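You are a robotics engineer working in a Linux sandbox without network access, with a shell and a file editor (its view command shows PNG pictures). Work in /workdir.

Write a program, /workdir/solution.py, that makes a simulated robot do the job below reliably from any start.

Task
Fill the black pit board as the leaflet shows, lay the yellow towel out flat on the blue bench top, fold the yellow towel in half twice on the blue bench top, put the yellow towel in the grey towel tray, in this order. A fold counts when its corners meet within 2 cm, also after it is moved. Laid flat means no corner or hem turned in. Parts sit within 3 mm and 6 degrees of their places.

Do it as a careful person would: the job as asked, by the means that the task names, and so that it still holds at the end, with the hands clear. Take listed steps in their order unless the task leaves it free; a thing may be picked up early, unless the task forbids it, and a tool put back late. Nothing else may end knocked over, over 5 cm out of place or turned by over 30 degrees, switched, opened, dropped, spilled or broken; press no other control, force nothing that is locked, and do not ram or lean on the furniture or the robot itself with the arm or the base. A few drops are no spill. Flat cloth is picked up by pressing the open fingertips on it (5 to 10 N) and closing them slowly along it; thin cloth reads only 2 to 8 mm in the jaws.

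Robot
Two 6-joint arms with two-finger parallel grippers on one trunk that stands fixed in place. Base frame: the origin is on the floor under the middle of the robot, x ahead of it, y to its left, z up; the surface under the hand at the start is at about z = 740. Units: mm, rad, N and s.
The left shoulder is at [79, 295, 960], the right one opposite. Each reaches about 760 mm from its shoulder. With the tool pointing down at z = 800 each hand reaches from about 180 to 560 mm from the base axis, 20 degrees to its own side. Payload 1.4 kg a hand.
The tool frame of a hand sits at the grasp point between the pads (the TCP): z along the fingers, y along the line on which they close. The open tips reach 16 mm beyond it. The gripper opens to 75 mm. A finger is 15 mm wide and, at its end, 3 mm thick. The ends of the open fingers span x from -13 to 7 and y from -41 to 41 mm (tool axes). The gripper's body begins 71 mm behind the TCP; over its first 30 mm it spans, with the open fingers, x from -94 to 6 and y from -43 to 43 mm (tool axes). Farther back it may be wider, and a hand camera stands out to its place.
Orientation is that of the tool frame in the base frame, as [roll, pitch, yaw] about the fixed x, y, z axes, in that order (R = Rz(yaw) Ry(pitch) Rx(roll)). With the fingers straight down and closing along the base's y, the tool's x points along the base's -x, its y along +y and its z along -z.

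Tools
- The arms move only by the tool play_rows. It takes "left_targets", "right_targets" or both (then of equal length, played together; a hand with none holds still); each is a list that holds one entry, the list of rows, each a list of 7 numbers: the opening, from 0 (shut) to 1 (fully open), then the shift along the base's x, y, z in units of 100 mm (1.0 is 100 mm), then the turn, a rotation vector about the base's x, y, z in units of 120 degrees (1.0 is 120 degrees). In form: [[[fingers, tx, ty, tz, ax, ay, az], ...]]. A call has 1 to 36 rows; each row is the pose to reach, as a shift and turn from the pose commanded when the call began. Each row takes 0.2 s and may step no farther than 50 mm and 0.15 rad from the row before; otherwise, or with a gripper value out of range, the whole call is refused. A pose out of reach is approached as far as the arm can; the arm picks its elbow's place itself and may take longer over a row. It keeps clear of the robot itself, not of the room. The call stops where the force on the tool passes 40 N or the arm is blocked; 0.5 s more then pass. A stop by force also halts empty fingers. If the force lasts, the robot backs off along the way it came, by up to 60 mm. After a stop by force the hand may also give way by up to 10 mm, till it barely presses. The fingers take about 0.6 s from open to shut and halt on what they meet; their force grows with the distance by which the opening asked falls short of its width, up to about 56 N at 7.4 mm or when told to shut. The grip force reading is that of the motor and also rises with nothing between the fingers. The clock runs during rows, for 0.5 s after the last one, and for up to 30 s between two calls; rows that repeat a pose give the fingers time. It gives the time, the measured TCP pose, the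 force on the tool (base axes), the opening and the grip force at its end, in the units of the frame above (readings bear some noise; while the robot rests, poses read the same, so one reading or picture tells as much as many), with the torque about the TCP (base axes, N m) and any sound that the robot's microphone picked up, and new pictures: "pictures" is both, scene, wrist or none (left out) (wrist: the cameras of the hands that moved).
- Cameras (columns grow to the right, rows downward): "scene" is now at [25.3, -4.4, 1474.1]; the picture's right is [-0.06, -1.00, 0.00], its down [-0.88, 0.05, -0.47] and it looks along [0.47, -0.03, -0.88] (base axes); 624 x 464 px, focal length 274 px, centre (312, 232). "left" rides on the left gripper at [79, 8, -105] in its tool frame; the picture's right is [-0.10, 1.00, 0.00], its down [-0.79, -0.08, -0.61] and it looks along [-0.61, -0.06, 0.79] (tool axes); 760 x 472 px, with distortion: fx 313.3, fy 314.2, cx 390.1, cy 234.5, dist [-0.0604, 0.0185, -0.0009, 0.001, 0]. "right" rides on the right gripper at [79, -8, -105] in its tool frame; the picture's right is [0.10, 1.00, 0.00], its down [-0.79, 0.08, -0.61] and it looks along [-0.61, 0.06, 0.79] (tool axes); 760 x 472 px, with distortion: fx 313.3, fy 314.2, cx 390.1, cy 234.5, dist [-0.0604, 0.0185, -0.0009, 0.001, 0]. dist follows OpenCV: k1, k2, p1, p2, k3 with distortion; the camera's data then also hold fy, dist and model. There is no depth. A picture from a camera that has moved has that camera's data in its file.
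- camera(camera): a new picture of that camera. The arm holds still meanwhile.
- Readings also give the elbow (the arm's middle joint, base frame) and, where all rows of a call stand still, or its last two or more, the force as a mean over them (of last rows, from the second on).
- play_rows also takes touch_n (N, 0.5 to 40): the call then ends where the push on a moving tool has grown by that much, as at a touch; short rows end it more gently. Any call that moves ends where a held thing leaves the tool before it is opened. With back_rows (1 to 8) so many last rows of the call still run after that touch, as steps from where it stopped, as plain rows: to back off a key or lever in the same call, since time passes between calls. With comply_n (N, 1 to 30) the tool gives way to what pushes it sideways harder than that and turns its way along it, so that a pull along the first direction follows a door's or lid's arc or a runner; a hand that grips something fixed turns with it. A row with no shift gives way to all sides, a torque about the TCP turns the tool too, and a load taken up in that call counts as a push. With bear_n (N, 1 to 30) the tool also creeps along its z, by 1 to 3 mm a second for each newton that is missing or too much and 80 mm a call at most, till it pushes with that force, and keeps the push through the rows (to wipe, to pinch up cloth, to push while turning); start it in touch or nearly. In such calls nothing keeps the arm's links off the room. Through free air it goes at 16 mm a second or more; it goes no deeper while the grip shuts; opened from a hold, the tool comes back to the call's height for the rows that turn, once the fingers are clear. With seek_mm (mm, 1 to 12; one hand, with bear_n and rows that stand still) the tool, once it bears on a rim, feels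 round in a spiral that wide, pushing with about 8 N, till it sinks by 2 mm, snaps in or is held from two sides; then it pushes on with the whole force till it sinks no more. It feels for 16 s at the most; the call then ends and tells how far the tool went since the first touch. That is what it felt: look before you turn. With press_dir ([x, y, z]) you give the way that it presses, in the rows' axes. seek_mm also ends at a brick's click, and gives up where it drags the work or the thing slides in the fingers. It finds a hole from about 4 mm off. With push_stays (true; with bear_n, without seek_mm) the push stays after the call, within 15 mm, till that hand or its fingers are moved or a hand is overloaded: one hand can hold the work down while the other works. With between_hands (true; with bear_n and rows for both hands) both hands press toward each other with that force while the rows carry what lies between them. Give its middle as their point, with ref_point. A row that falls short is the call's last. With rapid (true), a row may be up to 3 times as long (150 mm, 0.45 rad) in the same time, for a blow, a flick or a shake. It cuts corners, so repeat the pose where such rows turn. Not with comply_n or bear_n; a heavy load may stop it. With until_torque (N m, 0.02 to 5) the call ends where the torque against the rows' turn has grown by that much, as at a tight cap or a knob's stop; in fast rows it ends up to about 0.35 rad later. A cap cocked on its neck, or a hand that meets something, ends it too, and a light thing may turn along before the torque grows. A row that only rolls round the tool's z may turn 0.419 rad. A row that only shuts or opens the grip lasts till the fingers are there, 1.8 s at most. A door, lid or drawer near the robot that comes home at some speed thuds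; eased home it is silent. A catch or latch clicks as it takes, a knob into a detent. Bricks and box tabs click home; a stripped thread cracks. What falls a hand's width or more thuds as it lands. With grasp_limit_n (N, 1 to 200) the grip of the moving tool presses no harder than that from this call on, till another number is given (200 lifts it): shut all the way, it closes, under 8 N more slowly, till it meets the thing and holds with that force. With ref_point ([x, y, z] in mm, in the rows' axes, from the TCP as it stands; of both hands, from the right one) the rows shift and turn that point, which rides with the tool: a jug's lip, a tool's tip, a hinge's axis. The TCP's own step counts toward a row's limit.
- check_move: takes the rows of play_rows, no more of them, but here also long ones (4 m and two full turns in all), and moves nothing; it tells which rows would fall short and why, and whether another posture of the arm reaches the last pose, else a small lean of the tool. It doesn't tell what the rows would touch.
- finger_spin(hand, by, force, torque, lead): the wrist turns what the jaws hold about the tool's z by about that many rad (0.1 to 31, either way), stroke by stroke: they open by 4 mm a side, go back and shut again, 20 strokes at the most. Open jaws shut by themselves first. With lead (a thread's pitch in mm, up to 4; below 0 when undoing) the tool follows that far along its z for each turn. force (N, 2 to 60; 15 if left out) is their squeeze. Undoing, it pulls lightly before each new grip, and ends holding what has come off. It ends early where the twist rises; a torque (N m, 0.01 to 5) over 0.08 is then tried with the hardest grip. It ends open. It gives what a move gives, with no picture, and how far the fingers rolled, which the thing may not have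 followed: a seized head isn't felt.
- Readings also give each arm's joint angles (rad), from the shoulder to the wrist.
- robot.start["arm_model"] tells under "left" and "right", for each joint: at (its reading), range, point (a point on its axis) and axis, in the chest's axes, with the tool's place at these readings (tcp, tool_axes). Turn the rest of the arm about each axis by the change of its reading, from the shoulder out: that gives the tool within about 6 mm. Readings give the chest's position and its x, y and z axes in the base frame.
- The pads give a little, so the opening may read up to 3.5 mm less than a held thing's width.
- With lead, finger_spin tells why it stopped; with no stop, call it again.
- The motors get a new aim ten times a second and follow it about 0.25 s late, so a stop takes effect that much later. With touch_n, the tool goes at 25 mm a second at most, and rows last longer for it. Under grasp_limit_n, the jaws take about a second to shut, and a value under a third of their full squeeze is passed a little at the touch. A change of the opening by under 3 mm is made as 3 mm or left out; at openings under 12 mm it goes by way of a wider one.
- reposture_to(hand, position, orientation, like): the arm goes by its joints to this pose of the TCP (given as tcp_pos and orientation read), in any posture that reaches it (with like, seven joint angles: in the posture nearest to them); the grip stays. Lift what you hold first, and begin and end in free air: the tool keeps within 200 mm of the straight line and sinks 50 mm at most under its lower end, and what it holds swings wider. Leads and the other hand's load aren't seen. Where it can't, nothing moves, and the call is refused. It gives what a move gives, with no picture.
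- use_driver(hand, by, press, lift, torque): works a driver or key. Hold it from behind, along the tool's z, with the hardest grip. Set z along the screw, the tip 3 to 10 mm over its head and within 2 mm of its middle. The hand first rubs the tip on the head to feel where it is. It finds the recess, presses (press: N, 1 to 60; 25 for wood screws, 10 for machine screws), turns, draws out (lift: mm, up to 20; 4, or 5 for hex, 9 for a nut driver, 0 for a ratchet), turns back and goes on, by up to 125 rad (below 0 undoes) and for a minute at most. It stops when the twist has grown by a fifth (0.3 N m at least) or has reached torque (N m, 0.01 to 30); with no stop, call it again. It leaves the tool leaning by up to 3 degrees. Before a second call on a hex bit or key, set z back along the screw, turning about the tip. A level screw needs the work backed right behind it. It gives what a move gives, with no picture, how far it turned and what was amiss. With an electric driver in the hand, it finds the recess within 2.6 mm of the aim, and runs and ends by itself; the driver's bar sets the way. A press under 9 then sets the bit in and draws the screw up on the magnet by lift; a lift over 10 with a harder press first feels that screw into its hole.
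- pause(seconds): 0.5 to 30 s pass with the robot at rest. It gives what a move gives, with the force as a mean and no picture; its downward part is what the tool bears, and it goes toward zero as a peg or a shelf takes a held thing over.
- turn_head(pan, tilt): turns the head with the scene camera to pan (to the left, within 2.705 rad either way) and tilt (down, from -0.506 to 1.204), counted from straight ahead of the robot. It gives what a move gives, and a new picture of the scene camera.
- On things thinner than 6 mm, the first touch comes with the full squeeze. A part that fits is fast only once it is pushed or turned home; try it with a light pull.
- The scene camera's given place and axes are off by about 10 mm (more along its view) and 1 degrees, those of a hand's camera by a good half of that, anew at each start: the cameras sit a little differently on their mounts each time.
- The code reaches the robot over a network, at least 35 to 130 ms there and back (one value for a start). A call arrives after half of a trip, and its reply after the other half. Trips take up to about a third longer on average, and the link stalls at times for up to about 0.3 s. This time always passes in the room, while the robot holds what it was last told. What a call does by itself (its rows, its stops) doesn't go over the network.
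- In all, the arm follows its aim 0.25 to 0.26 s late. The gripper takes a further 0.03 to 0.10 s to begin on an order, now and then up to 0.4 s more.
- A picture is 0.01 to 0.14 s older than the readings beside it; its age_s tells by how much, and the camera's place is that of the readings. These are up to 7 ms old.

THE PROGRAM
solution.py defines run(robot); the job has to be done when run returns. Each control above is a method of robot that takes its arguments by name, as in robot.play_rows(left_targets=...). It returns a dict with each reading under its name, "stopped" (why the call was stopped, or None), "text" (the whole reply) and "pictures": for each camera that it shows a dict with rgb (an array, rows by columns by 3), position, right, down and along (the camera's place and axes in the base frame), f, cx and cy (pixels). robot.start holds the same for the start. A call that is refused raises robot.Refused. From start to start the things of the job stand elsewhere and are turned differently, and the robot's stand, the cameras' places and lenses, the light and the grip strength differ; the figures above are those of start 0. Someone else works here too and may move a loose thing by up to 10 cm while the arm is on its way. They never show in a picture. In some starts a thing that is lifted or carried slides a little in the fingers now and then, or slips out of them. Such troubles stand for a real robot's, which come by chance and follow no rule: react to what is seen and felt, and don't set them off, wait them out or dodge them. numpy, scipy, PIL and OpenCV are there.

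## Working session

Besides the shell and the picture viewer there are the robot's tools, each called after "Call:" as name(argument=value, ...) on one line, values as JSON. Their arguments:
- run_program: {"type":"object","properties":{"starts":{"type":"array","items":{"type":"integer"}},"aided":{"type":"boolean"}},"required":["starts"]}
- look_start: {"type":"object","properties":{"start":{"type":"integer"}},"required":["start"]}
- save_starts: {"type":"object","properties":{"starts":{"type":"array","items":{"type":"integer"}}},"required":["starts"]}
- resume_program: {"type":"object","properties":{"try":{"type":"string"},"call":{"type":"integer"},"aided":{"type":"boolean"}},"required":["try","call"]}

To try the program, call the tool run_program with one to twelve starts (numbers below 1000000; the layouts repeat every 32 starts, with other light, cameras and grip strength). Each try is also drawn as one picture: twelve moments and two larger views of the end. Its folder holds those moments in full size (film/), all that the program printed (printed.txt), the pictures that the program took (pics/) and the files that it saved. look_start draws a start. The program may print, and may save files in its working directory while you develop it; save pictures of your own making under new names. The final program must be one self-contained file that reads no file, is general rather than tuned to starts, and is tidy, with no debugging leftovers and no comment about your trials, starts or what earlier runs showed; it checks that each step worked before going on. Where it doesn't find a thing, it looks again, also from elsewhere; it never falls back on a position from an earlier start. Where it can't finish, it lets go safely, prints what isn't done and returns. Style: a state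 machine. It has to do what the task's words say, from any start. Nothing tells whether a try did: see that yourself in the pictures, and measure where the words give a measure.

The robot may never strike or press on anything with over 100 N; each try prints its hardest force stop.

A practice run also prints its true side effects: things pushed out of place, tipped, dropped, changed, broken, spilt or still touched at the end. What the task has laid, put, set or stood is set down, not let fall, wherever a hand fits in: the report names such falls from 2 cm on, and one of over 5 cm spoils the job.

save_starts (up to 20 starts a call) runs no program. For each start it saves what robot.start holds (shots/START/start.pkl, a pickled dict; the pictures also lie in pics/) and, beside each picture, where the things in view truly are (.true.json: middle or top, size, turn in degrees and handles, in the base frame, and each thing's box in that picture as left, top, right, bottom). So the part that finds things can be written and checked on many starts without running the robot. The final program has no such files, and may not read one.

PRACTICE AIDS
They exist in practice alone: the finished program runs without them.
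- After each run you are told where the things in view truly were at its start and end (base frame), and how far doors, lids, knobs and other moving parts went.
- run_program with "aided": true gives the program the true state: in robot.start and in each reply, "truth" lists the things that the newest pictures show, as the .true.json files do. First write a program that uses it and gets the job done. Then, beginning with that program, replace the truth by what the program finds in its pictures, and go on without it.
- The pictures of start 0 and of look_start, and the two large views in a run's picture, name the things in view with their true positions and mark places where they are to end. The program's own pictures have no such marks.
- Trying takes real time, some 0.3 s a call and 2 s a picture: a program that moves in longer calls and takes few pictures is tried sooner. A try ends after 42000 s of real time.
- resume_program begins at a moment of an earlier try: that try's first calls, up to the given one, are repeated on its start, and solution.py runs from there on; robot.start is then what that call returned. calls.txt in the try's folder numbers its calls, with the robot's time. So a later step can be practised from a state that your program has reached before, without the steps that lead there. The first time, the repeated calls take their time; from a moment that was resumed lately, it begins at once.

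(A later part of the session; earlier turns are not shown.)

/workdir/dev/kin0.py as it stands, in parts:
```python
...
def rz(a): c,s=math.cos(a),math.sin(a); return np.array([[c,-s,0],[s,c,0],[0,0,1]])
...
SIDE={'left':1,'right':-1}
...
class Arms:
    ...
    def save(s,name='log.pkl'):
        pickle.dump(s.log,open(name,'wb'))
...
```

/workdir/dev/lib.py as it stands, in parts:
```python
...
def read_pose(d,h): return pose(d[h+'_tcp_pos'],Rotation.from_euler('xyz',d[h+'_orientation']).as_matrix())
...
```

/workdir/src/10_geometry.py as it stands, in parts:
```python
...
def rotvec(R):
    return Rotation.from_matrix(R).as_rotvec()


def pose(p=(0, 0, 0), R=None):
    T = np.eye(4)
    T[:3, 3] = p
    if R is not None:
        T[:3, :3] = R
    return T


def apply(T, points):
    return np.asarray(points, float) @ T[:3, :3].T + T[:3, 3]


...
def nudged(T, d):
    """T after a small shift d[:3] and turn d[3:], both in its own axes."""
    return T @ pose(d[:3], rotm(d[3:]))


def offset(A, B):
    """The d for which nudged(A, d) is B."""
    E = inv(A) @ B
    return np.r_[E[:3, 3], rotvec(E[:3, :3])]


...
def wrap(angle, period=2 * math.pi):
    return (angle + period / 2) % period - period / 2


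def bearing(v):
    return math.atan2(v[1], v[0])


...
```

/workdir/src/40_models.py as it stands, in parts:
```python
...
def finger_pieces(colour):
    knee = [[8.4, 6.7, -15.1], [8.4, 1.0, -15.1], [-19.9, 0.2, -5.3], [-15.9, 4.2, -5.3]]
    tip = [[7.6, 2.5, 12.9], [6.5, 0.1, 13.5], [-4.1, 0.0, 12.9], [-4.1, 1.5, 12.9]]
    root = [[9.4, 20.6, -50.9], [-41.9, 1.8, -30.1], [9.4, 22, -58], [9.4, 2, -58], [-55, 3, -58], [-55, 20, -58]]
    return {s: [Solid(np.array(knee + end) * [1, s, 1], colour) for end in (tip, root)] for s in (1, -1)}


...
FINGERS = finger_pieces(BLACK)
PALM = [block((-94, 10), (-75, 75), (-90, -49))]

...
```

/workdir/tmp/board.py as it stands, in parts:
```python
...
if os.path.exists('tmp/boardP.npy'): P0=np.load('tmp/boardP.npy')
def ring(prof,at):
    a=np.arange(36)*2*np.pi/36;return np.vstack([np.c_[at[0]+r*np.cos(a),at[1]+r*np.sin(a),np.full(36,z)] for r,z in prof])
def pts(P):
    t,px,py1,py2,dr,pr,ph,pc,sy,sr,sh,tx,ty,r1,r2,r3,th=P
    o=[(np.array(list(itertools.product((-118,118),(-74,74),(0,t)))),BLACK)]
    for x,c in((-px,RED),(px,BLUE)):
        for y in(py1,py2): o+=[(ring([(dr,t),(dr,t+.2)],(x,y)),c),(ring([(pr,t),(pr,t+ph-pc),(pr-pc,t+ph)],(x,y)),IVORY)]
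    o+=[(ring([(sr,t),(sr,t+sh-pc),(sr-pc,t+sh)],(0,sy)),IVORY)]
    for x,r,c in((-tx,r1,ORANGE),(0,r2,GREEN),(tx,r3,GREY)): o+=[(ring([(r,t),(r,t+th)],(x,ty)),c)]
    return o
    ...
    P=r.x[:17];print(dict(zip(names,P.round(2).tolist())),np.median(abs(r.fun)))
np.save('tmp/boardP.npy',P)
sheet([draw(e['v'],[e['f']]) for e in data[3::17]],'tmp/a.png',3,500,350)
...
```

View /workdir/tmp/a.png

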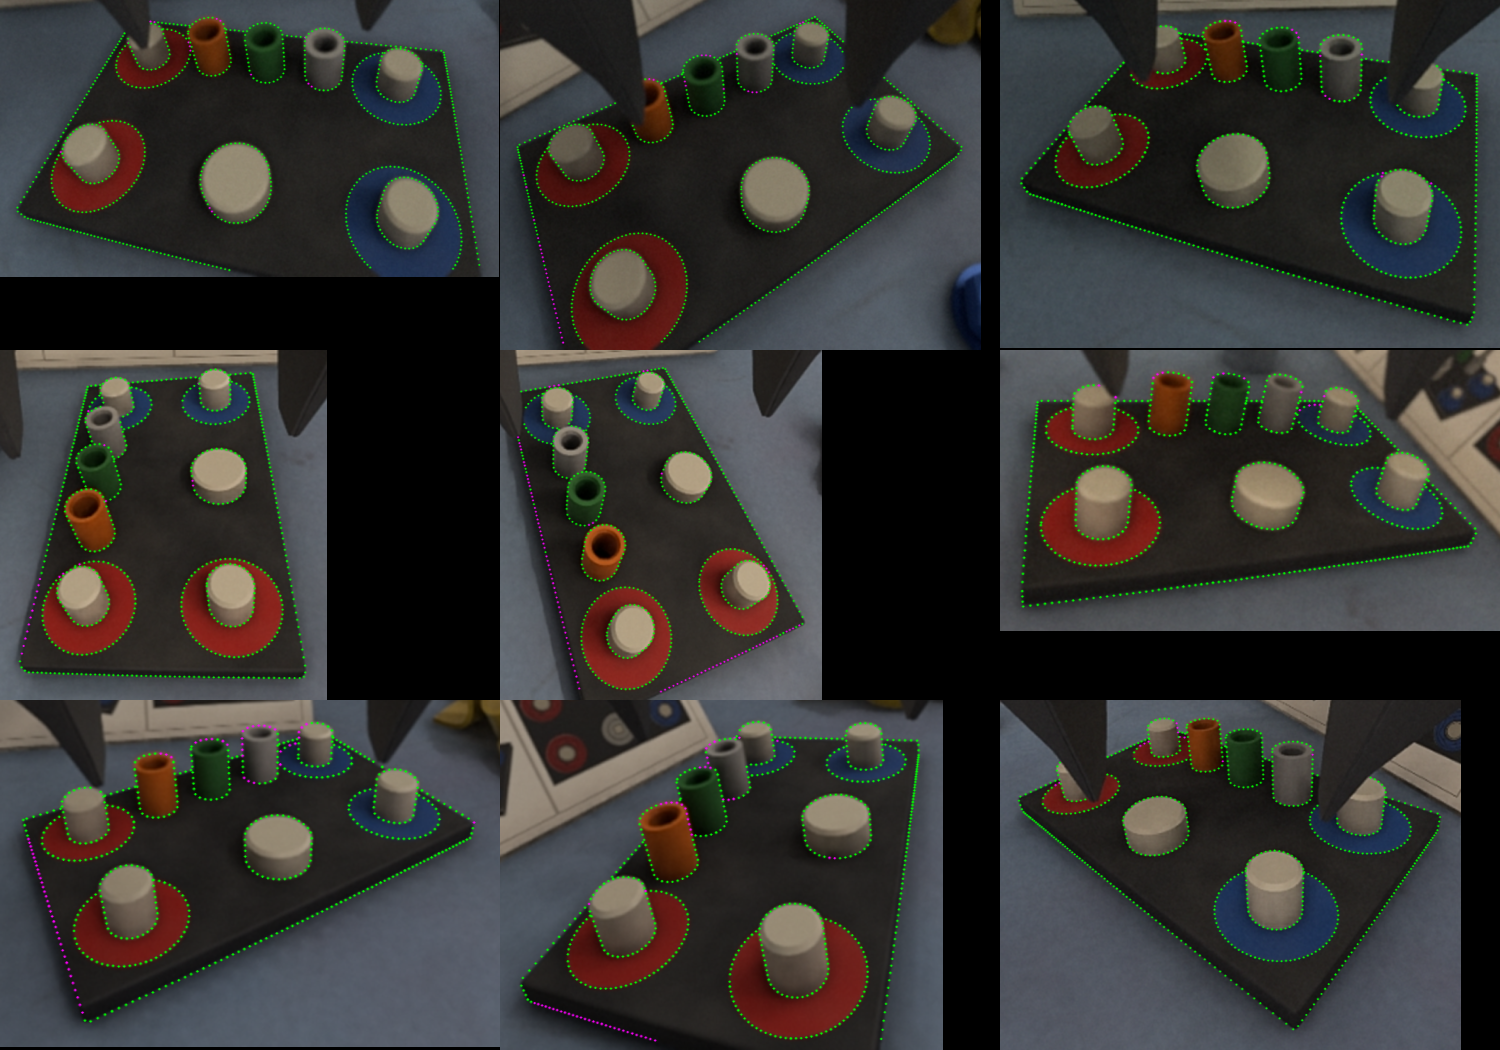

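```bash
cd /workdir; python3 - <<'E'
s=open('tmp/board.py').read()
a=s.index("names=");b=s.index("def ring")
s=s[:a]+'''names='t bev bev2 dr pr ph pc sr sh sc r1 th tc py sy tx ty'.split()
P0=np.array([12,1,1,27,12,25,2.5,17.8,17,2.5,12,34,1.5,40,-38,38,42.])
'''+s[b:]
a=s.index("    t,px,py1");b=s.index("data=[]")
s=s[:a]+'''    t,bev,bev2,dr,pr,ph,pc,sr,sh,sc,r1,th,tc,py,sy,tx,ty=P
    bx=lambda b,z:[[i*(118-b),j*(74-b),z] for i in(-1,1) for j in(-1,1)]
    o=[(np.array(bx(bev,t)+bx(0,t-2)+bx(0,2)+bx(bev2,0)),BLACK)]
    for x,c in((-84,RED),(84,BLUE)):
        for y in(py,-py): o+=[(ring([(dr,t),(dr,t+.2)],(x,y)),c),(ring([(pr,t),(pr,t+ph-pc),(pr-pc,t+ph)],(x,y)),IVORY)]
    o+=[(ring([(sr,t),(sr,t+sh-sc),(sr-sc,t+sh)],(0,sy)),IVORY)]
    for x,c in((-tx,ORANGE),(0,GREEN),(tx,GREY)): o+=[(ring([(r1,t),(r1,t+th-tc),(r1-tc,t+th)],(x,ty)),c)]
    return o
'''+s[b:]
s=s.replace("np.save('tmp/boardP.npy',P)","")
open('tmp/board.py','w').write(s)
E
python3 tmp/board.py | tail -2
cat > src/20_kinematics.py <<'E'
# ---------------------------------------------------------------- arm kinematics

UPPER_ARM, FOREARM, BEND = 264.0, math.hypot(60, 245), math.atan2(60, 245)
LINKS = np.array([[20, 0, 0], [0, 0, 264], [-60, 0, 245], [0, 0, 74.1], [0, 0, 0], [44, 0, 166.3]], float)
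LOWEST = np.array([-1.9, -1.536, 0.3, -1.536, -1.536, -2.059])
HIGHEST = np.array([1.9, 2.059, 3.054, 1.536, 1.536, 2.059])


def shoulder(hand):
    return np.array([60.0, 300.0 * SIDE[hand], 960.0])


def frames(hand, angles):
    """The frame at the end of each link; the last is the tool's."""
    T, result = pose(shoulder(hand)), []
    for turn, angle, link in zip((rz, ry, ry, ry, rx, rz), angles, LINKS):
        T = T @ pose(R=turn(angle)) @ pose(link)
        result.append(T)
    return result


def angles_for(hand, T):
    """Joint angles for a tool pose with the elbow up; the elbow is negative where it is too far."""
    wrist = apply(T, -LINKS[5]) - shoulder(hand)
    swing = bearing(wrist)
    M = rz(-swing) @ T[:3, :3]
    pitch = wrap(math.atan2(M[0, 2], M[2, 2]) - math.pi) + math.pi
    out = math.hypot(*wrist[:2]) - 20 - LINKS[3, 2] * math.sin(pitch)
    up = wrist[2] - LINKS[3, 2] * math.cos(pitch)
    cosine = (out**2 + up**2 - UPPER_ARM**2 - FOREARM**2) / (2 * UPPER_ARM * FOREARM)
    fold = math.acos(max(cosine, -1)) if cosine <= 1 else 0.0
    lift = math.atan2(out, up) - math.atan2(FOREARM * math.sin(fold), UPPER_ARM + FOREARM * math.cos(fold))
    elbow = fold + BEND if cosine <= 1 else 1 - cosine
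    yaw = math.asin(min(1, max(-1, -M[1, 2])))
    return np.array([swing, lift, elbow, pitch - lift - fold - BEND, yaw, math.atan2(M[1, 0], M[1, 1])])


def leeway(hand, T):
    """How far the joints are from their limits at a tool pose (rad)."""
    angles = angles_for(hand, T)
    return min((angles - LOWEST).min(), (HIGHEST - angles).min())


E
cat > tmp/cal.py <<'E'
exec(open('dev/lib.py').read())
C=pickle.load(open('tmp/cal.pkl','rb'))
for s in (26,17,2):
  for h in SIDE:
    E=[e for e in C if e['s']==s and e['h']==h and e['share']>.8];rows=[]
    for e in E:
        Tr=read_pose(e['d'],h);Tt=e['B']@inv(e['T'])@Tr
        e['a']=angles_for(h,Tr);e['Tt']=Tt;e['Tr']=Tr
        rows.append(np.r_[Tt[:3,3]-Tr[:3,3],np.degrees(rotvec(Tt[:3,:3]@Tr[:3,:3].T)),np.degrees(offset(Tr,Tt)[3:]),np.degrees(angles_for(h,Tt)-e['a'])])
    rows=np.array(rows);print(s,h,len(E));print(' mean',rows.mean(0));print(' std ',rows.std(0))
    if s==2 and h=='left':
        for e,r in zip(E,rows): print(e['a'],r[[0,1,2,9,10,11,12,13,14]])
E
python3 tmp/cal.py
```

```text
3.489049196243286 [0.88 0.93 0.96 0.98 0.99]
{'t': 11.97, 'bev': 1.54, 'bev2': 0.75, 'dr': 27.14, 'pr': 12.02, 'ph': 24.42, 'pc': 2.48, 'sr': 17.81, 'sh': 16.56, 'sc': 2.44, 'r1': 12.06, 'th': 31.86, 'tc': -0.0, 'py': 39.98, 'sy': -38.06, 'tx': 37.99, 'ty': 41.98} 0.14166624667595953
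26 left 25
 mean [ 1.14  0.8  -4.58 -0.89 -0.33 -2.94  1.17 -0.52  2.83  0.48 -0.29  1.67 -2.    1.56  3.27]
 std  [0.89 1.83 1.63 0.59 0.75 0.28 0.51 0.75 0.23 0.16 0.17 0.42 0.35 0.12 0.21]
26 right 25
 mean [ 1.61 -6.66 -8.6  -0.54  2.54  0.92 -0.71  2.02 -0.75 -1.26  2.1  -1.9   2.   -1.78 -1.84]
 std  [1.38 2.22 1.47 0.54 0.34 0.32 1.21 1.09 0.52 0.27 0.35 0.81 0.58 0.17 0.24]
17 left 25
 mean [ 1.2   6.97 -7.52 -0.01  2.92  2.63  0.28  2.1  -3.    1.35  2.64 -2.69  2.68  0.72 -1.58]
 std  [1.9  2.46 1.67 0.44 0.68 0.32 1.4  0.64 0.55 0.36 0.48 1.16 0.88 0.26 0.3 ]
17 right 25
 mean [  7.22 -14.85 -17.21  -6.02   2.07   2.07   1.49   4.27  -2.96  -0.87   6.24  -8.46   7.77   2.02  -4.09]
 std  [6.59 3.75 6.4  0.93 1.29 0.32 3.67 1.36 1.73 0.4  1.62 2.95 2.11 0.23 0.42]
2 left 25
 mean [ 1.3   3.88 -6.56  1.27  1.93  0.09 -0.35  1.74 -0.1   0.38  2.6  -2.72  2.37 -0.39  0.36]
 std  [0.96 2.28 1.32 0.24 0.38 0.12 1.39 0.47 0.5  0.32 0.66 1.45 1.   0.2  0.29]
[-0.43  0.4   1.67  1.07 -0.   -0.43] [ 2.3   5.5  -4.54  0.63  1.88 -1.35  1.26 -0.68  0.53]
[-0.58  0.29  2.    0.32 -0.29 -0.17] [ 2.69  6.7  -8.27  0.97  1.94 -1.13  1.04  0.11  0.89]
[-0.41  0.44  1.88  0.36  0.04  0.18] [ 0.95  3.2  -7.38  0.29  2.28 -2.27  2.39 -0.3   0.41]
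[-0.49  0.76  1.13  1.13 -0.2  -0.69] [ 2.17  6.27 -5.68  0.63  2.32 -2.64  2.28 -0.45  0.52]
[-0.63  0.54  1.35  1.18 -0.22 -0.76] [ 2.27  7.32 -6.05  0.69  1.48 -0.76  1.02 -0.73  0.77]
[-0.56  0.08  2.15  0.46 -0.18 -0.44] [ 2.09  6.25 -8.29  0.9   1.99 -0.67  0.54 -0.14  1.01]
[-0.3   0.41  1.58  0.97  0.15  0.09] [ 1.29  2.5  -5.38  0.24  2.5  -2.35  2.2  -0.35  0.27]
[-0.59  0.58  1.54  0.76 -0.37 -0.6 ] [ 2.69  6.94 -6.09  0.75  1.8  -1.53  1.43 -0.4   0.87]
[-0.15  0.9   0.9   1.4   0.51  1.35] [-0.3  -1.   -4.85 -0.34  4.   -6.08  4.59 -0.59 -0.11]
[-0.32  0.74  1.02  1.39  0.15 -0.3 ] [ 2.67  4.43 -5.28  0.49  2.86 -3.42  2.61 -0.5   0.23]
[-0.23  0.42  1.84  0.56  0.37  1.15] [-0.82  0.19 -7.79 -0.21  2.47 -2.43  2.58 -0.54 -0.2 ]
[-0.3   0.51  1.36  1.1   0.16 -0.26] [ 1.73  3.79 -6.06  0.41  2.58 -2.58  2.36 -0.37  0.29]
[-0.5   0.62  1.38  0.88 -0.09  0.29] [ 1.69  5.4  -6.42  0.6   2.42 -2.59  2.51 -0.22  0.37]
[-0.44  0.76  1.07  1.23  0.02  0.88] [ 0.46  2.61 -5.6   0.18  3.05 -3.84  3.32 -0.36  0.24]
[-0.39  0.23  2.08  0.36  0.04 -0.16] [ 1.44  3.73 -8.06  0.48  2.32 -1.6   1.47 -0.17  0.49]
[-0.19  0.76  0.98  1.37  0.34  0.71] [ 0.95  0.07 -4.96 -0.11  3.93 -5.48  4.19 -0.38 -0.01]
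[-0.35  0.38  1.72  0.71  0.05 -0.55] [ 1.43  4.62 -7.46  0.51  2.15 -1.68  1.67 -0.35  0.41]
[-0.36  0.49  1.59  0.86  0.08  1.07] [ 0.11  3.07 -6.86  0.28  2.55 -2.51  2.6  -0.28  0.2 ]
[-0.31  0.83  1.12  1.11  0.12 -0.59] [ 0.99  2.75 -5.99  0.11  2.99 -3.91  3.22 -0.7   0.1 ]
[-0.23  0.19  2.11  0.33  0.31  0.39] [ 0.64  0.98 -8.27  0.04  2.62 -2.07  2.05 -0.26  0.09]
[-0.38  0.72  1.2   1.12  0.03 -0.59] [ 2.17  4.91 -5.73  0.48  2.67 -3.18  2.69 -0.56  0.25]
[-0.45  1.1   0.63  1.4  -0.19 -0.65] [-0.32  6.71 -8.4   0.51  4.29 -6.06  4.26 -0.5   0.41]
[-0.28  0.08  2.21  0.27  0.22  0.5 ] [ 0.82  1.56 -9.32  0.2   2.7  -1.77  1.69 -0.11  0.2 ]
[-0.48  0.76  1.26  0.97 -0.26 -0.8 ] [ 1.12  5.45 -6.19  0.42  2.19 -2.38  2.17 -0.59  0.5 ]
[-0.42  0.78  1.18  1.11 -0.01  0.12] [ 1.25  3.09 -4.99  0.26  2.88 -3.63  3.06 -0.4   0.31]
2 right 25
 mean [  4.32 -12.14 -14.8   -4.24   2.29   2.3    0.58   3.65  -2.82  -0.97   4.82  -6.82   5.93   0.25  -3.75]
 std  [2.92 4.39 3.77 1.03 0.63 0.14 2.38 1.1  1.23 0.4  1.94 5.91 2.25 0.32 0.39]
```

```bash
cd /workdir; cat > tmp/cal2.py <<'E'
exec(open('dev/lib.py').read())
C=pickle.load(open('tmp/cal.pkl','rb'))
def grav(h,a):
    F=frames(h,a);O=[pose(shoulder(h))]+F
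    ax=[UP,F[0][:3,1],F[1][:3,1],F[2][:3,1],F[3][:3,0],F[5][:3,2]]
    com=[(F[0][:3,3]+F[1][:3,3])/2,(F[1][:3,3]+F[2][:3,3])/2,(F[2][:3,3]+F[3][:3,3])/2,F[3][:3,3],apply(F[5],[-40,0,-100])];m=[1.4,1.0,.45,.4,.75]
    return np.array([sum(mk*9.81e-3*np.cross(c-O[j][:3,3],-UP)@ax[j] for k,(c,mk) in enumerate(zip(com,m)) if k+1>=j) for j in range(6)])
def canon(h,q): s=-SIDE[h];return np.array([s*q[0],q[1],q[3],q[4],s*(q[5]-math.pi/2),s*q[6]])
for s in (26,17,2):
  for h in SIDE:
    E=[e for e in C if e['s']==s and e['h']==h and e['share']>.8]
    for e in E:
        Tr=read_pose(e['d'],h);e['a']=angles_for(h,Tr);e['g']=grav(h,e['a']);e['dir']=np.tanh((canon(h,e['d'][h+'_joint angles'])-canon(h,e['prev']))/.01)
        e['Bc']=inv(Tr)@e['T'];e['W']=np.linalg.cholesky(inv(e['cov']*.25+np.diag([.1,.1,.1,5e-4,5e-4,5e-4])**2)).T
    for mode in ('off','off+g','off+g+bl','off+g+bl+mount','off+g+mount+base'):
        def res(x,raw=False):
            r=[]
            for e in E:
                T=pose(shoulder(h))@nudged(np.eye(4),x[27:33]*[1,1,1,rad(1),rad(1),rad(1)])@pose(-shoulder(h))@frames(h,e['a']+np.radians(x[:6]+x[6:12]*e['g']+x[12:18]*e['dir']))[-1]
                T=nudged(T,x[21:27]*[1,1,1,rad(1),rad(1),rad(1)]);B=e['B']@pose([x[18],x[19],0],rz(rad(x[20])))
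                d=offset(T@e['Bc'],B)
                r.append(np.r_[(T@e['Bc']@inv(B)@T)[:3,3]-T[:3,3],np.degrees(d[3:])] if raw else e['W']@d)
            if raw: return np.array(r)
            sg=np.r_[[3]*6,[1 if '+g' in mode else 1e-4]*6,[1 if 'bl' in mode else 1e-4]*6,.4,.4,.3,np.array([1,1,2,.4,.4,.4])*(1 if 'mount' in mode else 1e-3),np.array([2,2,2,.4,.4,.4])*(1 if 'base' in mode else 1e-3)]
            return np.r_[np.ravel(r),x/sg]
        r=least_squares(res,np.zeros(33),loss='soft_l1',f_scale=3);x=r.x
        print(s,h,mode,'rms',np.sqrt((res(x,True)**2).mean(0)),'' if mode!='off+g+bl+mount' else f'\n   off {x[:6]} g {x[7:11]} bl {x[12:18]} mount {x[21:27]}')
print(np.mean([e['g'] for e in E],0),np.std([e['g'] for e in E],0))
E
python3 tmp/cal2.py
```

```text
26 left off rms [0.82 1.17 0.81 0.16 0.13 0.17] 
26 left off+g rms [0.73 0.93 0.72 0.13 0.17 0.18] 
26 left off+g+bl rms [0.67 0.68 0.77 0.11 0.13 0.16] 
26 left off+g+bl+mount rms [0.49 0.52 0.65 0.17 0.14 0.15] 
   off [ 0.69 -0.21 -1.25 -1.37  1.76  3.34] g [0.03 0.36 0.33 0.11] bl [-0.07 -0.03 -0.   -0.02  0.02  0.03] mount [-1.47 -0.42  1.93 -0.1  -0.13  0.11]
26 left off+g+mount+base rms [0.42 0.58 0.26 0.1  0.07 0.11] 
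26 right off rms [1.09 1.11 0.56 0.22 0.16 0.16] 
26 right off+g rms [1.03 0.92 0.57 0.26 0.17 0.16] 
26 right off+g+bl rms [0.78 0.65 0.53 0.16 0.14 0.13] 
26 right off+g+bl+mount rms [0.31 0.44 0.4  0.09 0.09 0.11] 
   off [-1.26  0.79 -2.43  1.79 -1.63 -1.62] g [0.02 0.35 0.33 0.62] bl [-0.13 -0.04  0.01  0.01 -0.08 -0.02] mount [-1.03  0.21  3.09 -0.18 -0.06 -0.05]
26 right off+g+mount+base rms [0.57 0.6  0.29 0.08 0.07 0.13] 
17 left off rms [0.93 1.65 0.61 0.11 0.21 0.12] 
17 left off+g rms [0.57 1.13 0.51 0.28 0.21 0.12] 
17 left off+g+bl rms [0.53 0.78 0.55 0.21 0.2  0.1 ] 
17 left off+g+bl+mount rms [0.26 0.45 0.41 0.12 0.09 0.07] 
   off [ 0.9  -0.09 -0.89  2.03  0.44 -2.59] g [ 0.02  0.26  0.29 -0.3 ] bl [-0.1  -0.02  0.02  0.01 -0.04  0.01] mount [-0.89 -0.26  4.25  0.15 -0.1  -0.01]
17 left off+g+mount+base rms [0.35 0.68 0.25 0.1  0.07 0.1 ] 
17 right off rms [5.45 2.33 6.5  0.53 1.21 0.14] 
17 right off+g rms [5.15 2.2  6.63 0.64 1.14 0.16] 
17 right off+g+bl rms [4.83 1.99 6.55 0.62 1.15 0.17] 
17 right off+g+bl+mount rms [3.88 1.74 6.49 0.58 1.18 0.09] 
   off [-0.48  2.95 -4.48  5.93  2.22 -3.41] g [-0.05  0.27  0.69  1.17] bl [-0.12 -0.02 -0.03  0.03 -0.06 -0.03] mount [-1.25  1.59  5.72 -0.06 -0.56 -0.23]
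17 right off+g+mount+base rms [3.71 1.94 6.83 0.51 1.1  0.12] 
2 left off rms [0.86 1.46 0.87 0.23 0.14 0.12] 
2 left off+g rms [0.62 1.22 0.82 0.24 0.2  0.13] 
2 left off+g+bl rms [0.67 0.78 0.79 0.23 0.15 0.11] 
2 left off+g+bl+mount rms [0.6  0.41 0.72 0.15 0.1  0.07] 
   off [-0.17  0.23 -1.28  1.85 -0.64 -0.33] g [0.02 0.26 0.45 0.43] bl [-0.1  -0.03  0.01  0.04 -0.03  0.01] mount [-1.21  0.05  2.91  0.19 -0.26 -0.01]
2 left off+g+mount+base rms [0.69 0.63 0.66 0.14 0.08 0.1 ] 
2 right off rms [2.4  2.31 3.26 0.62 0.41 0.13] 
2 right off+g rms [2.31 1.91 3.26 0.64 0.48 0.17] 
2 right off+g+bl rms [2.15 1.65 3.15 0.61 0.44 0.14] 
2 right off+g+bl+mount rms [2.05 1.55 3.17 0.61 0.37 0.1 ] 
   off [-0.81  1.44 -3.18  3.97  0.38 -3.23] g [0.03 0.26 0.72 0.5 ] bl [-0.12  0.01  0.    0.03 -0.1  -0.07] mount [-1.33  0.29  5.2  -0.07  0.1  -0.09]
2 right off+g+mount+base rms [1.8  1.51 3.   0.56 0.27 0.12] 
[ 0.   11.5   5.62  0.55  0.01 -0.  ] [0.   1.32 0.15 0.18 0.11 0.  ]
```

```bash
cd /workdir
python3 - <<'E'
s=open('src/40_models.py').read()
a=s.index('    knee =');b=s.index('    return {s:')
s=s[:a]+'''    knee = [[7.3, 6.7, -12.2], [7.3, 1.0, -12.2], [-21.0, 0.2, -2.4], [-17.0, 4.2, -2.4]]
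    tip = [[6.5, 2.5, 15.8], [5.4, 0.1, 16.4], [-5.2, 0.0, 15.8], [-5.2, 1.5, 15.8]]
    root = [[8.3, 20.6, -48.0], [-43.0, 1.8, -27.2], [8.3, 22, -55], [8.3, 2, -55], [-56, 3, -55], [-56, 20, -55]]
'''+s[b:]
s=s.replace('(-90, -49)','(-90, -46)');open('src/40_models.py','w').write(s)
s=open('tmp/cal2.py').read()
s=s.replace("e['a']=angles_for(h,Tr)","e['a']=canon(h,e['d'][h+'_joint angles'])").replace("e['Bc']=inv(Tr)@e['T']","e['Bc']=pose([-1.1,0,2.9])@inv(Tr)@e['T']").replace("('off','off+g','off+g+bl','off+g+bl+mount','off+g+mount+base')","('off+g+bl+mount',)")
open('tmp/cal2.py','w').write(s)
import cv2,numpy as np
P='runs/004_start1/pics/'
def c(f,x,y,w,h,s): return cv2.resize(cv2.imread(P+f)[::-1,::-1][y:y+h,x:x+w],None,fx=s,fy=s,interpolation=cv2.INTER_CUBIC)
r1=np.hstack([c('012_left.png',310,260,125,125,4),c('012_left.png',90,260,125,125,4),c('012_left.png',495,180,125,125,4)])
r2=np.hstack([c('016_right.png',270,260,200,100,4),c('016_right.png',530,190,175,100,4)])
r3=np.hstack([c('015_right.png',0,320,125,100,4),c('015_right.png',215,350,333,133,3)[:400,:1000]][:1]+[cv2.resize(c('015_right.png',215,340,333,130,3),(1000,400))])
cv2.imwrite('tmp/a.png',np.vstack([r1,r2,r3]))
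E
python3 tmp/cal2.py
```

```text
26 left off+g+bl+mount rms [0.56 0.52 0.77 0.16 0.14 0.15] 
   off [ 0.7   0.02 -1.9  -1.39  1.76  3.36] g [ 0.02  0.46  0.35 -0.02] bl [-0.1  -0.03  0.03  0.05 -0.    0.03] mount [-0.38 -0.41 -1.59 -0.09 -0.13  0.11]
26 right off+g+bl+mount rms [0.4  0.36 0.43 0.11 0.1  0.1 ] 
   off [-1.22  1.02 -1.61  1.77 -1.6  -1.52] g [0.01 0.16 0.54 0.32] bl [-0.14 -0.02  0.02  0.03 -0.1  -0.01] mount [ 0.19  0.32 -0.07 -0.17 -0.04 -0.07]
17 left off+g+bl+mount rms [0.3  0.53 0.43 0.11 0.09 0.08] 
   off [ 0.86  0.05 -0.26  1.98  0.41 -2.66] g [ 0.01  0.15  0.28 -0.43] bl [-0.13  0.    0.02  0.01 -0.08 -0.03] mount [ 0.41 -0.12  0.85  0.18 -0.08 -0.03]
17 right off+g+bl+mount rms [3.81 1.73 6.45 0.57 1.17 0.1 ] 
   off [-0.46  2.5  -4.79  5.98  2.22 -3.35] g [-0.02  0.34  0.54  1.46] bl [-0.13 -0.01 -0.05  0.02 -0.04 -0.03] mount [-0.42  1.58  2.89 -0.03 -0.56 -0.23]
2 left off+g+bl+mount rms [0.52 0.45 0.7  0.14 0.1  0.06] 
   off [-0.18  0.18 -1.95  1.76 -0.69 -0.27] g [0.03 0.42 0.38 0.78] bl [-0.1  -0.06 -0.02  0.01 -0.02 -0.  ] mount [-0.2   0.08 -0.69  0.27 -0.31 -0.01]
2 right off+g+bl+mount rms [1.94 1.47 3.11 0.6  0.37 0.1 ] 
   off [-0.78  1.59 -2.17  4.06  0.47 -3.28] g [ 0.03  0.01  0.89 -0.06] bl [-0.13 -0.01 -0.02  0.03 -0.12 -0.08] mount [ 0.27  0.15  2.53 -0.18  0.1  -0.07]
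[ 0.   11.5   5.62  0.55  0.01 -0.  ] [0.   1.32 0.15 0.18 0.11 0.  ]
```

View /workdir/tmp/a.png

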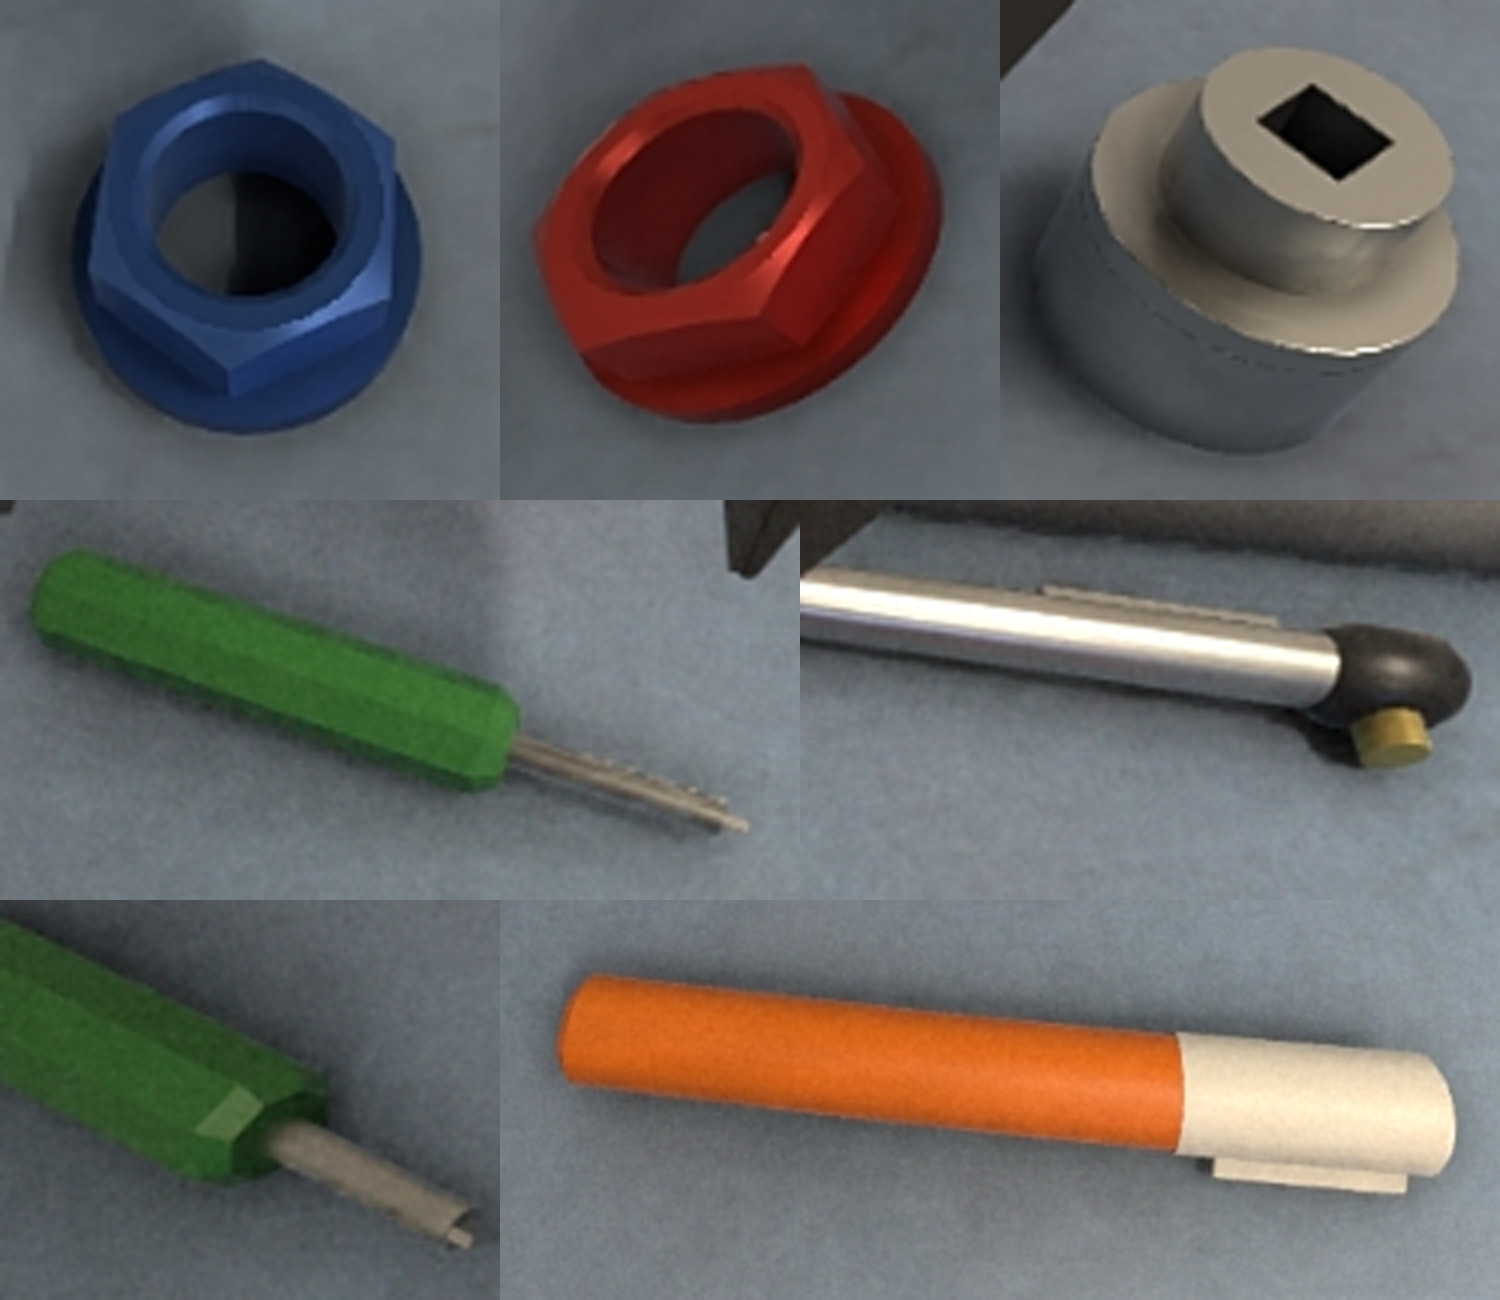

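```bash
cd /workdir; cat > tmp/cal3.py <<'E'
src=open('tmp/cal2.py').read().split('for s in (26')[0];exec(src)
for s,h in ((17,'right'),(2,'right')):
    E=[e for e in C if e['s']==s and e['h']==h]
    for e in E:
        Tr=read_pose(e['d'],h);a=canon(h,e['d'][h+'_joint angles']);Tt=e['B']@inv(e['T'])@Tr@pose([1.1,0,-2.9])
        def res(x): return offset(frames(h,a+np.radians(x))[-1],Tt)*[1,1,1,200,200,200]
        x=least_squares(lambda x:np.r_[res(x),x*.05],np.zeros(6)).x
        print(e['d']['time'],a,x,'%.2f'%e['share'],np.degrees(offset(Tr,Tt)[3:]),(Tt-Tr)[:3,3])
E
python3 tmp/cal3.py | cut -c1-170 | head -38
```

```text
78.2 [0.42 0.4  1.66 1.09 0.   0.42] [-0.42  4.49 -5.07  5.1   2.08 -3.38] 0.98 [ 3.7   3.4  -3.14] [  4.08 -10.21  -2.93]
80.4 [ 0.7   0.5   1.67  0.46 -0.07  0.06] [-1.23  4.   -4.59  5.72  1.88 -4.31] 0.96 [ 2.48  5.2  -2.96] [  8.55 -16.84 -14.3 ]
82.4 [ 0.68  0.68  1.25  0.75 -0.14 -0.72] [-0.73  4.9  -6.72  7.21  1.83 -4.08] 0.98 [-2.2   5.32 -2.79] [  6.95 -12.89 -13.08]
84.1 [ 0.69  0.86  1.17  0.54 -0.15 -0.19] [-1.02  5.13 -7.63  8.02  1.86 -4.15] 0.98 [ 1.12  5.71 -2.54] [  8.51 -16.75 -15.98]
86.9 [0.78 1.06 0.81 0.92 0.16 1.06] [ -1.02   7.09 -11.72   9.79   2.25  -4.19] 0.98 [ 5.94  0.5  -4.09] [  6.16 -20.01 -14.79]
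88.3 [0.79 1.   0.74 1.09 0.1  0.8 ] [ -0.93   7.89 -12.96  10.39   2.61  -4.02] 0.97 [ 5.8   1.87 -3.75] [  6.46 -19.77 -13.35]
89.8 [0.86 0.95 1.03 0.74 0.33 0.61] [-1.23  5.35 -7.97  7.41  2.11 -4.53] 0.94 [ 4.75  2.66 -4.97] [ 10.39 -19.37 -12.02]
91.4 [ 0.71  0.89  0.92  0.96 -0.06  0.25] [-0.75  6.19 -9.47  8.58  2.29 -4.07] 0.99 [ 3.56  4.62 -3.13] [  5.64 -16.06 -12.96]
93.0 [0.89 1.02 0.79 0.89 0.41 0.46] [ -1.05   6.78 -10.56   8.74   2.08  -4.56] 0.96 [ 4.27  3.42 -5.65] [  8.66 -18.82 -12.33]
94.2 [0.84 0.95 0.96 0.84 0.23 0.54] [-0.89  5.78 -8.54  7.94  2.22 -4.41] 0.96 [ 4.75  3.32 -4.72] [  7.46 -18.07 -12.98]
97.5 [ 0.45  1.09  0.61  1.21 -0.54 -1.3 ] [ -0.28  10.29 -13.24  13.31   1.99  -3.53] 0.95 [-8.13  4.19  1.92] [-16.92 -18.43 -36.9 ]
99.7 [ 0.61  0.81  1.24  0.64 -0.29 -0.26] [-0.98  5.   -8.67  7.82  1.9  -3.95] 0.97 [ 1.16  4.28 -2.01] [ 12.64 -11.98  -7.43]
102.1 [0.84 0.79 1.21 0.64 0.3  0.79] [-1.13  4.82 -6.44  6.67  2.05 -4.43] 0.96 [ 5.44  1.91 -5.04] [  8.96 -18.52 -15.35]
105.0 [ 0.64  0.56  1.54  0.49 -0.2  -0.52] [-0.74  4.26 -5.19  6.32  1.74 -4.14] 0.97 [-0.98  5.58 -2.35] [  6.72 -13.06 -15.81]
107.0 [0.75 0.55 1.51 0.55 0.02 0.3 ] [-1.1   4.16 -4.74  5.72  1.9  -4.36] 0.96 [ 3.65  4.48 -3.52] [  8.49 -16.7  -15.71]
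108.4 [ 0.79  0.67  1.42  0.53  0.1  -0.03] [-1.26  4.24 -5.17  6.16  1.77 -4.35] 0.98 [ 1.92  5.38 -3.92] [  9.49 -17.91 -13.71]
109.8 [ 0.64  0.69  1.36  0.59 -0.2  -0.03] [-0.71  4.6  -6.13  6.92  2.05 -4.05] 0.97 [ 2.    5.32 -2.37] [  6.51 -14.43 -14.79]
112.3 [ 0.44  0.7   1.42  0.61 -0.49 -1.2 ] [-0.26  4.83 -6.94  7.61  1.95 -3.53] 0.94 [-3.78  3.49 -0.77] [  4.11  -7.87 -13.7 ]
113.5 [ 0.51  0.95  0.77  1.12 -0.47 -1.19] [ -0.62   8.81 -10.84  11.43   2.03  -3.7 ] 0.97 [-6.95  4.72  0.94] [ -7.53 -18.49 -32.55]
115.8 [ 0.71  1.    0.92  0.81 -0.09 -0.19] [ -0.99   6.37 -10.28   9.25   2.05  -4.11] 0.99 [ 1.06  5.76 -2.86] [  7.19 -17.98 -12.61]
117.2 [0.76 0.52 1.48 0.63 0.02 0.15] [-1.17  4.14 -4.79  5.66  1.96 -4.32] 0.97 [ 2.99  4.8  -3.49] [  9.19 -16.18 -13.74]
118.6 [ 0.73  0.95  0.88  0.95 -0.01  0.36] [-0.66  6.68 -9.46  9.2   2.34 -4.05] 0.98 [ 4.46  5.23 -3.53] [  2.09 -19.35 -17.73]
120.5 [ 0.84  0.53  1.45  0.63  0.17 -0.04] [-1.32  4.04 -4.21  5.21  1.68 -4.48] 0.97 [ 1.87  5.39 -4.28] [ 10.32 -17.   -14.46]
122.5 [ 0.5   0.82  1.2   0.74 -0.49 -0.86] [-0.34  5.46 -8.5   8.53  2.07 -3.69] 0.93 [-2.32  4.64 -0.93] [  4.45  -9.65 -13.14]
124.3 [ 0.79  0.55  1.57  0.54  0.1  -0.24] [-1.25  3.97 -4.47  5.64  1.69 -4.45] 0.96 [ 0.63  5.61 -3.98] [  8.96 -16.32 -12.59]
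78.1 [0.42 0.4  1.66 1.08 0.   0.42] [-0.58  2.92 -3.08  3.92  0.4  -3.08] 0.99 [ 1.82  3.25 -2.49] [-0.5  -7.28 -1.91]
80.3 [0.88 0.79 1.33 0.52 0.33 0.81] [-1.14  2.86 -3.04  4.1  -0.09 -4.11] 0.95 [ 3.07  2.64 -4.36] [  3.98 -15.22 -14.81]
83.5 [ 0.8   1.15  0.56  1.07 -0.06 -0.65] [ -0.81   8.98 -14.33  11.54   0.47  -3.59] 0.99 [-3.37  5.3  -2.47] [ -1.35 -17.55 -19.63]
85.5 [ 0.73  0.46  1.73  0.42 -0.07  0.04] [-1.18  3.06 -4.51  4.61  0.04 -4.07] 0.98 [ 0.57  3.13 -2.86] [10.04 -8.09 -5.46]
87.5 [ 0.7   0.63  1.34  0.72 -0.15 -0.73] [-0.67  3.51 -4.2   5.39  0.5  -3.63] 0.99 [-2.62  3.85 -2.31] [  2.82 -10.21 -12.05]
89.1 [ 0.71  0.8   1.27  0.5  -0.15 -0.2 ] [-1.08  3.6  -4.92  6.1   0.22 -3.78] 0.99 [-0.3   4.72 -2.15] [  4.64 -13.66 -14.06]
91.9 [0.8  0.97 0.97 0.84 0.15 1.05] [-1.2   3.75 -5.04  5.39  0.09 -3.88] 0.96 [ 3.83  1.78 -3.39] [  3.33 -16.33 -13.24]
93.3 [0.81 0.91 0.92 1.   0.1  0.8 ] [-1.16  4.16 -5.52  5.62  0.32 -3.71] 0.98 [ 3.52  2.78 -3.  ] [  3.81 -15.58 -12.16]
94.7 [0.89 0.87 1.19 0.66 0.33 0.6 ] [-1.28  3.13 -3.59  4.47  0.   -3.97] 0.95 [ 2.68  3.34 -4.09] [  4.88 -16.38 -13.27]
96.3 [ 0.73  0.81  1.07  0.89 -0.07  0.24] [-0.9   4.01 -5.62  6.05  0.41 -3.61] 0.99 [ 1.59  4.25 -2.57] [  2.81 -12.77 -10.65]
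97.9 [0.92 0.93 0.97 0.81 0.41 0.46] [-1.1   3.6  -4.56  4.94 -0.02 -4.02] 0.96 [ 1.96  3.56 -4.67] [  5.23 -15.1  -12.76]
99.1 [0.86 0.88 1.11 0.77 0.23 0.53] [-1.01  3.45 -4.22  4.92  0.1  -3.94] 0.96 [ 2.41  3.57 -3.9 ] [  3.59 -15.18 -12.47]
102.3 [ 0.46  1.01  0.8   1.14 -0.55 -1.31] [ -0.31   6.15 -10.16   8.72   0.9   -3.32] 0.95 [-3.52  1.75 -0.58] [-0.02 -7.07 -9.23]
```

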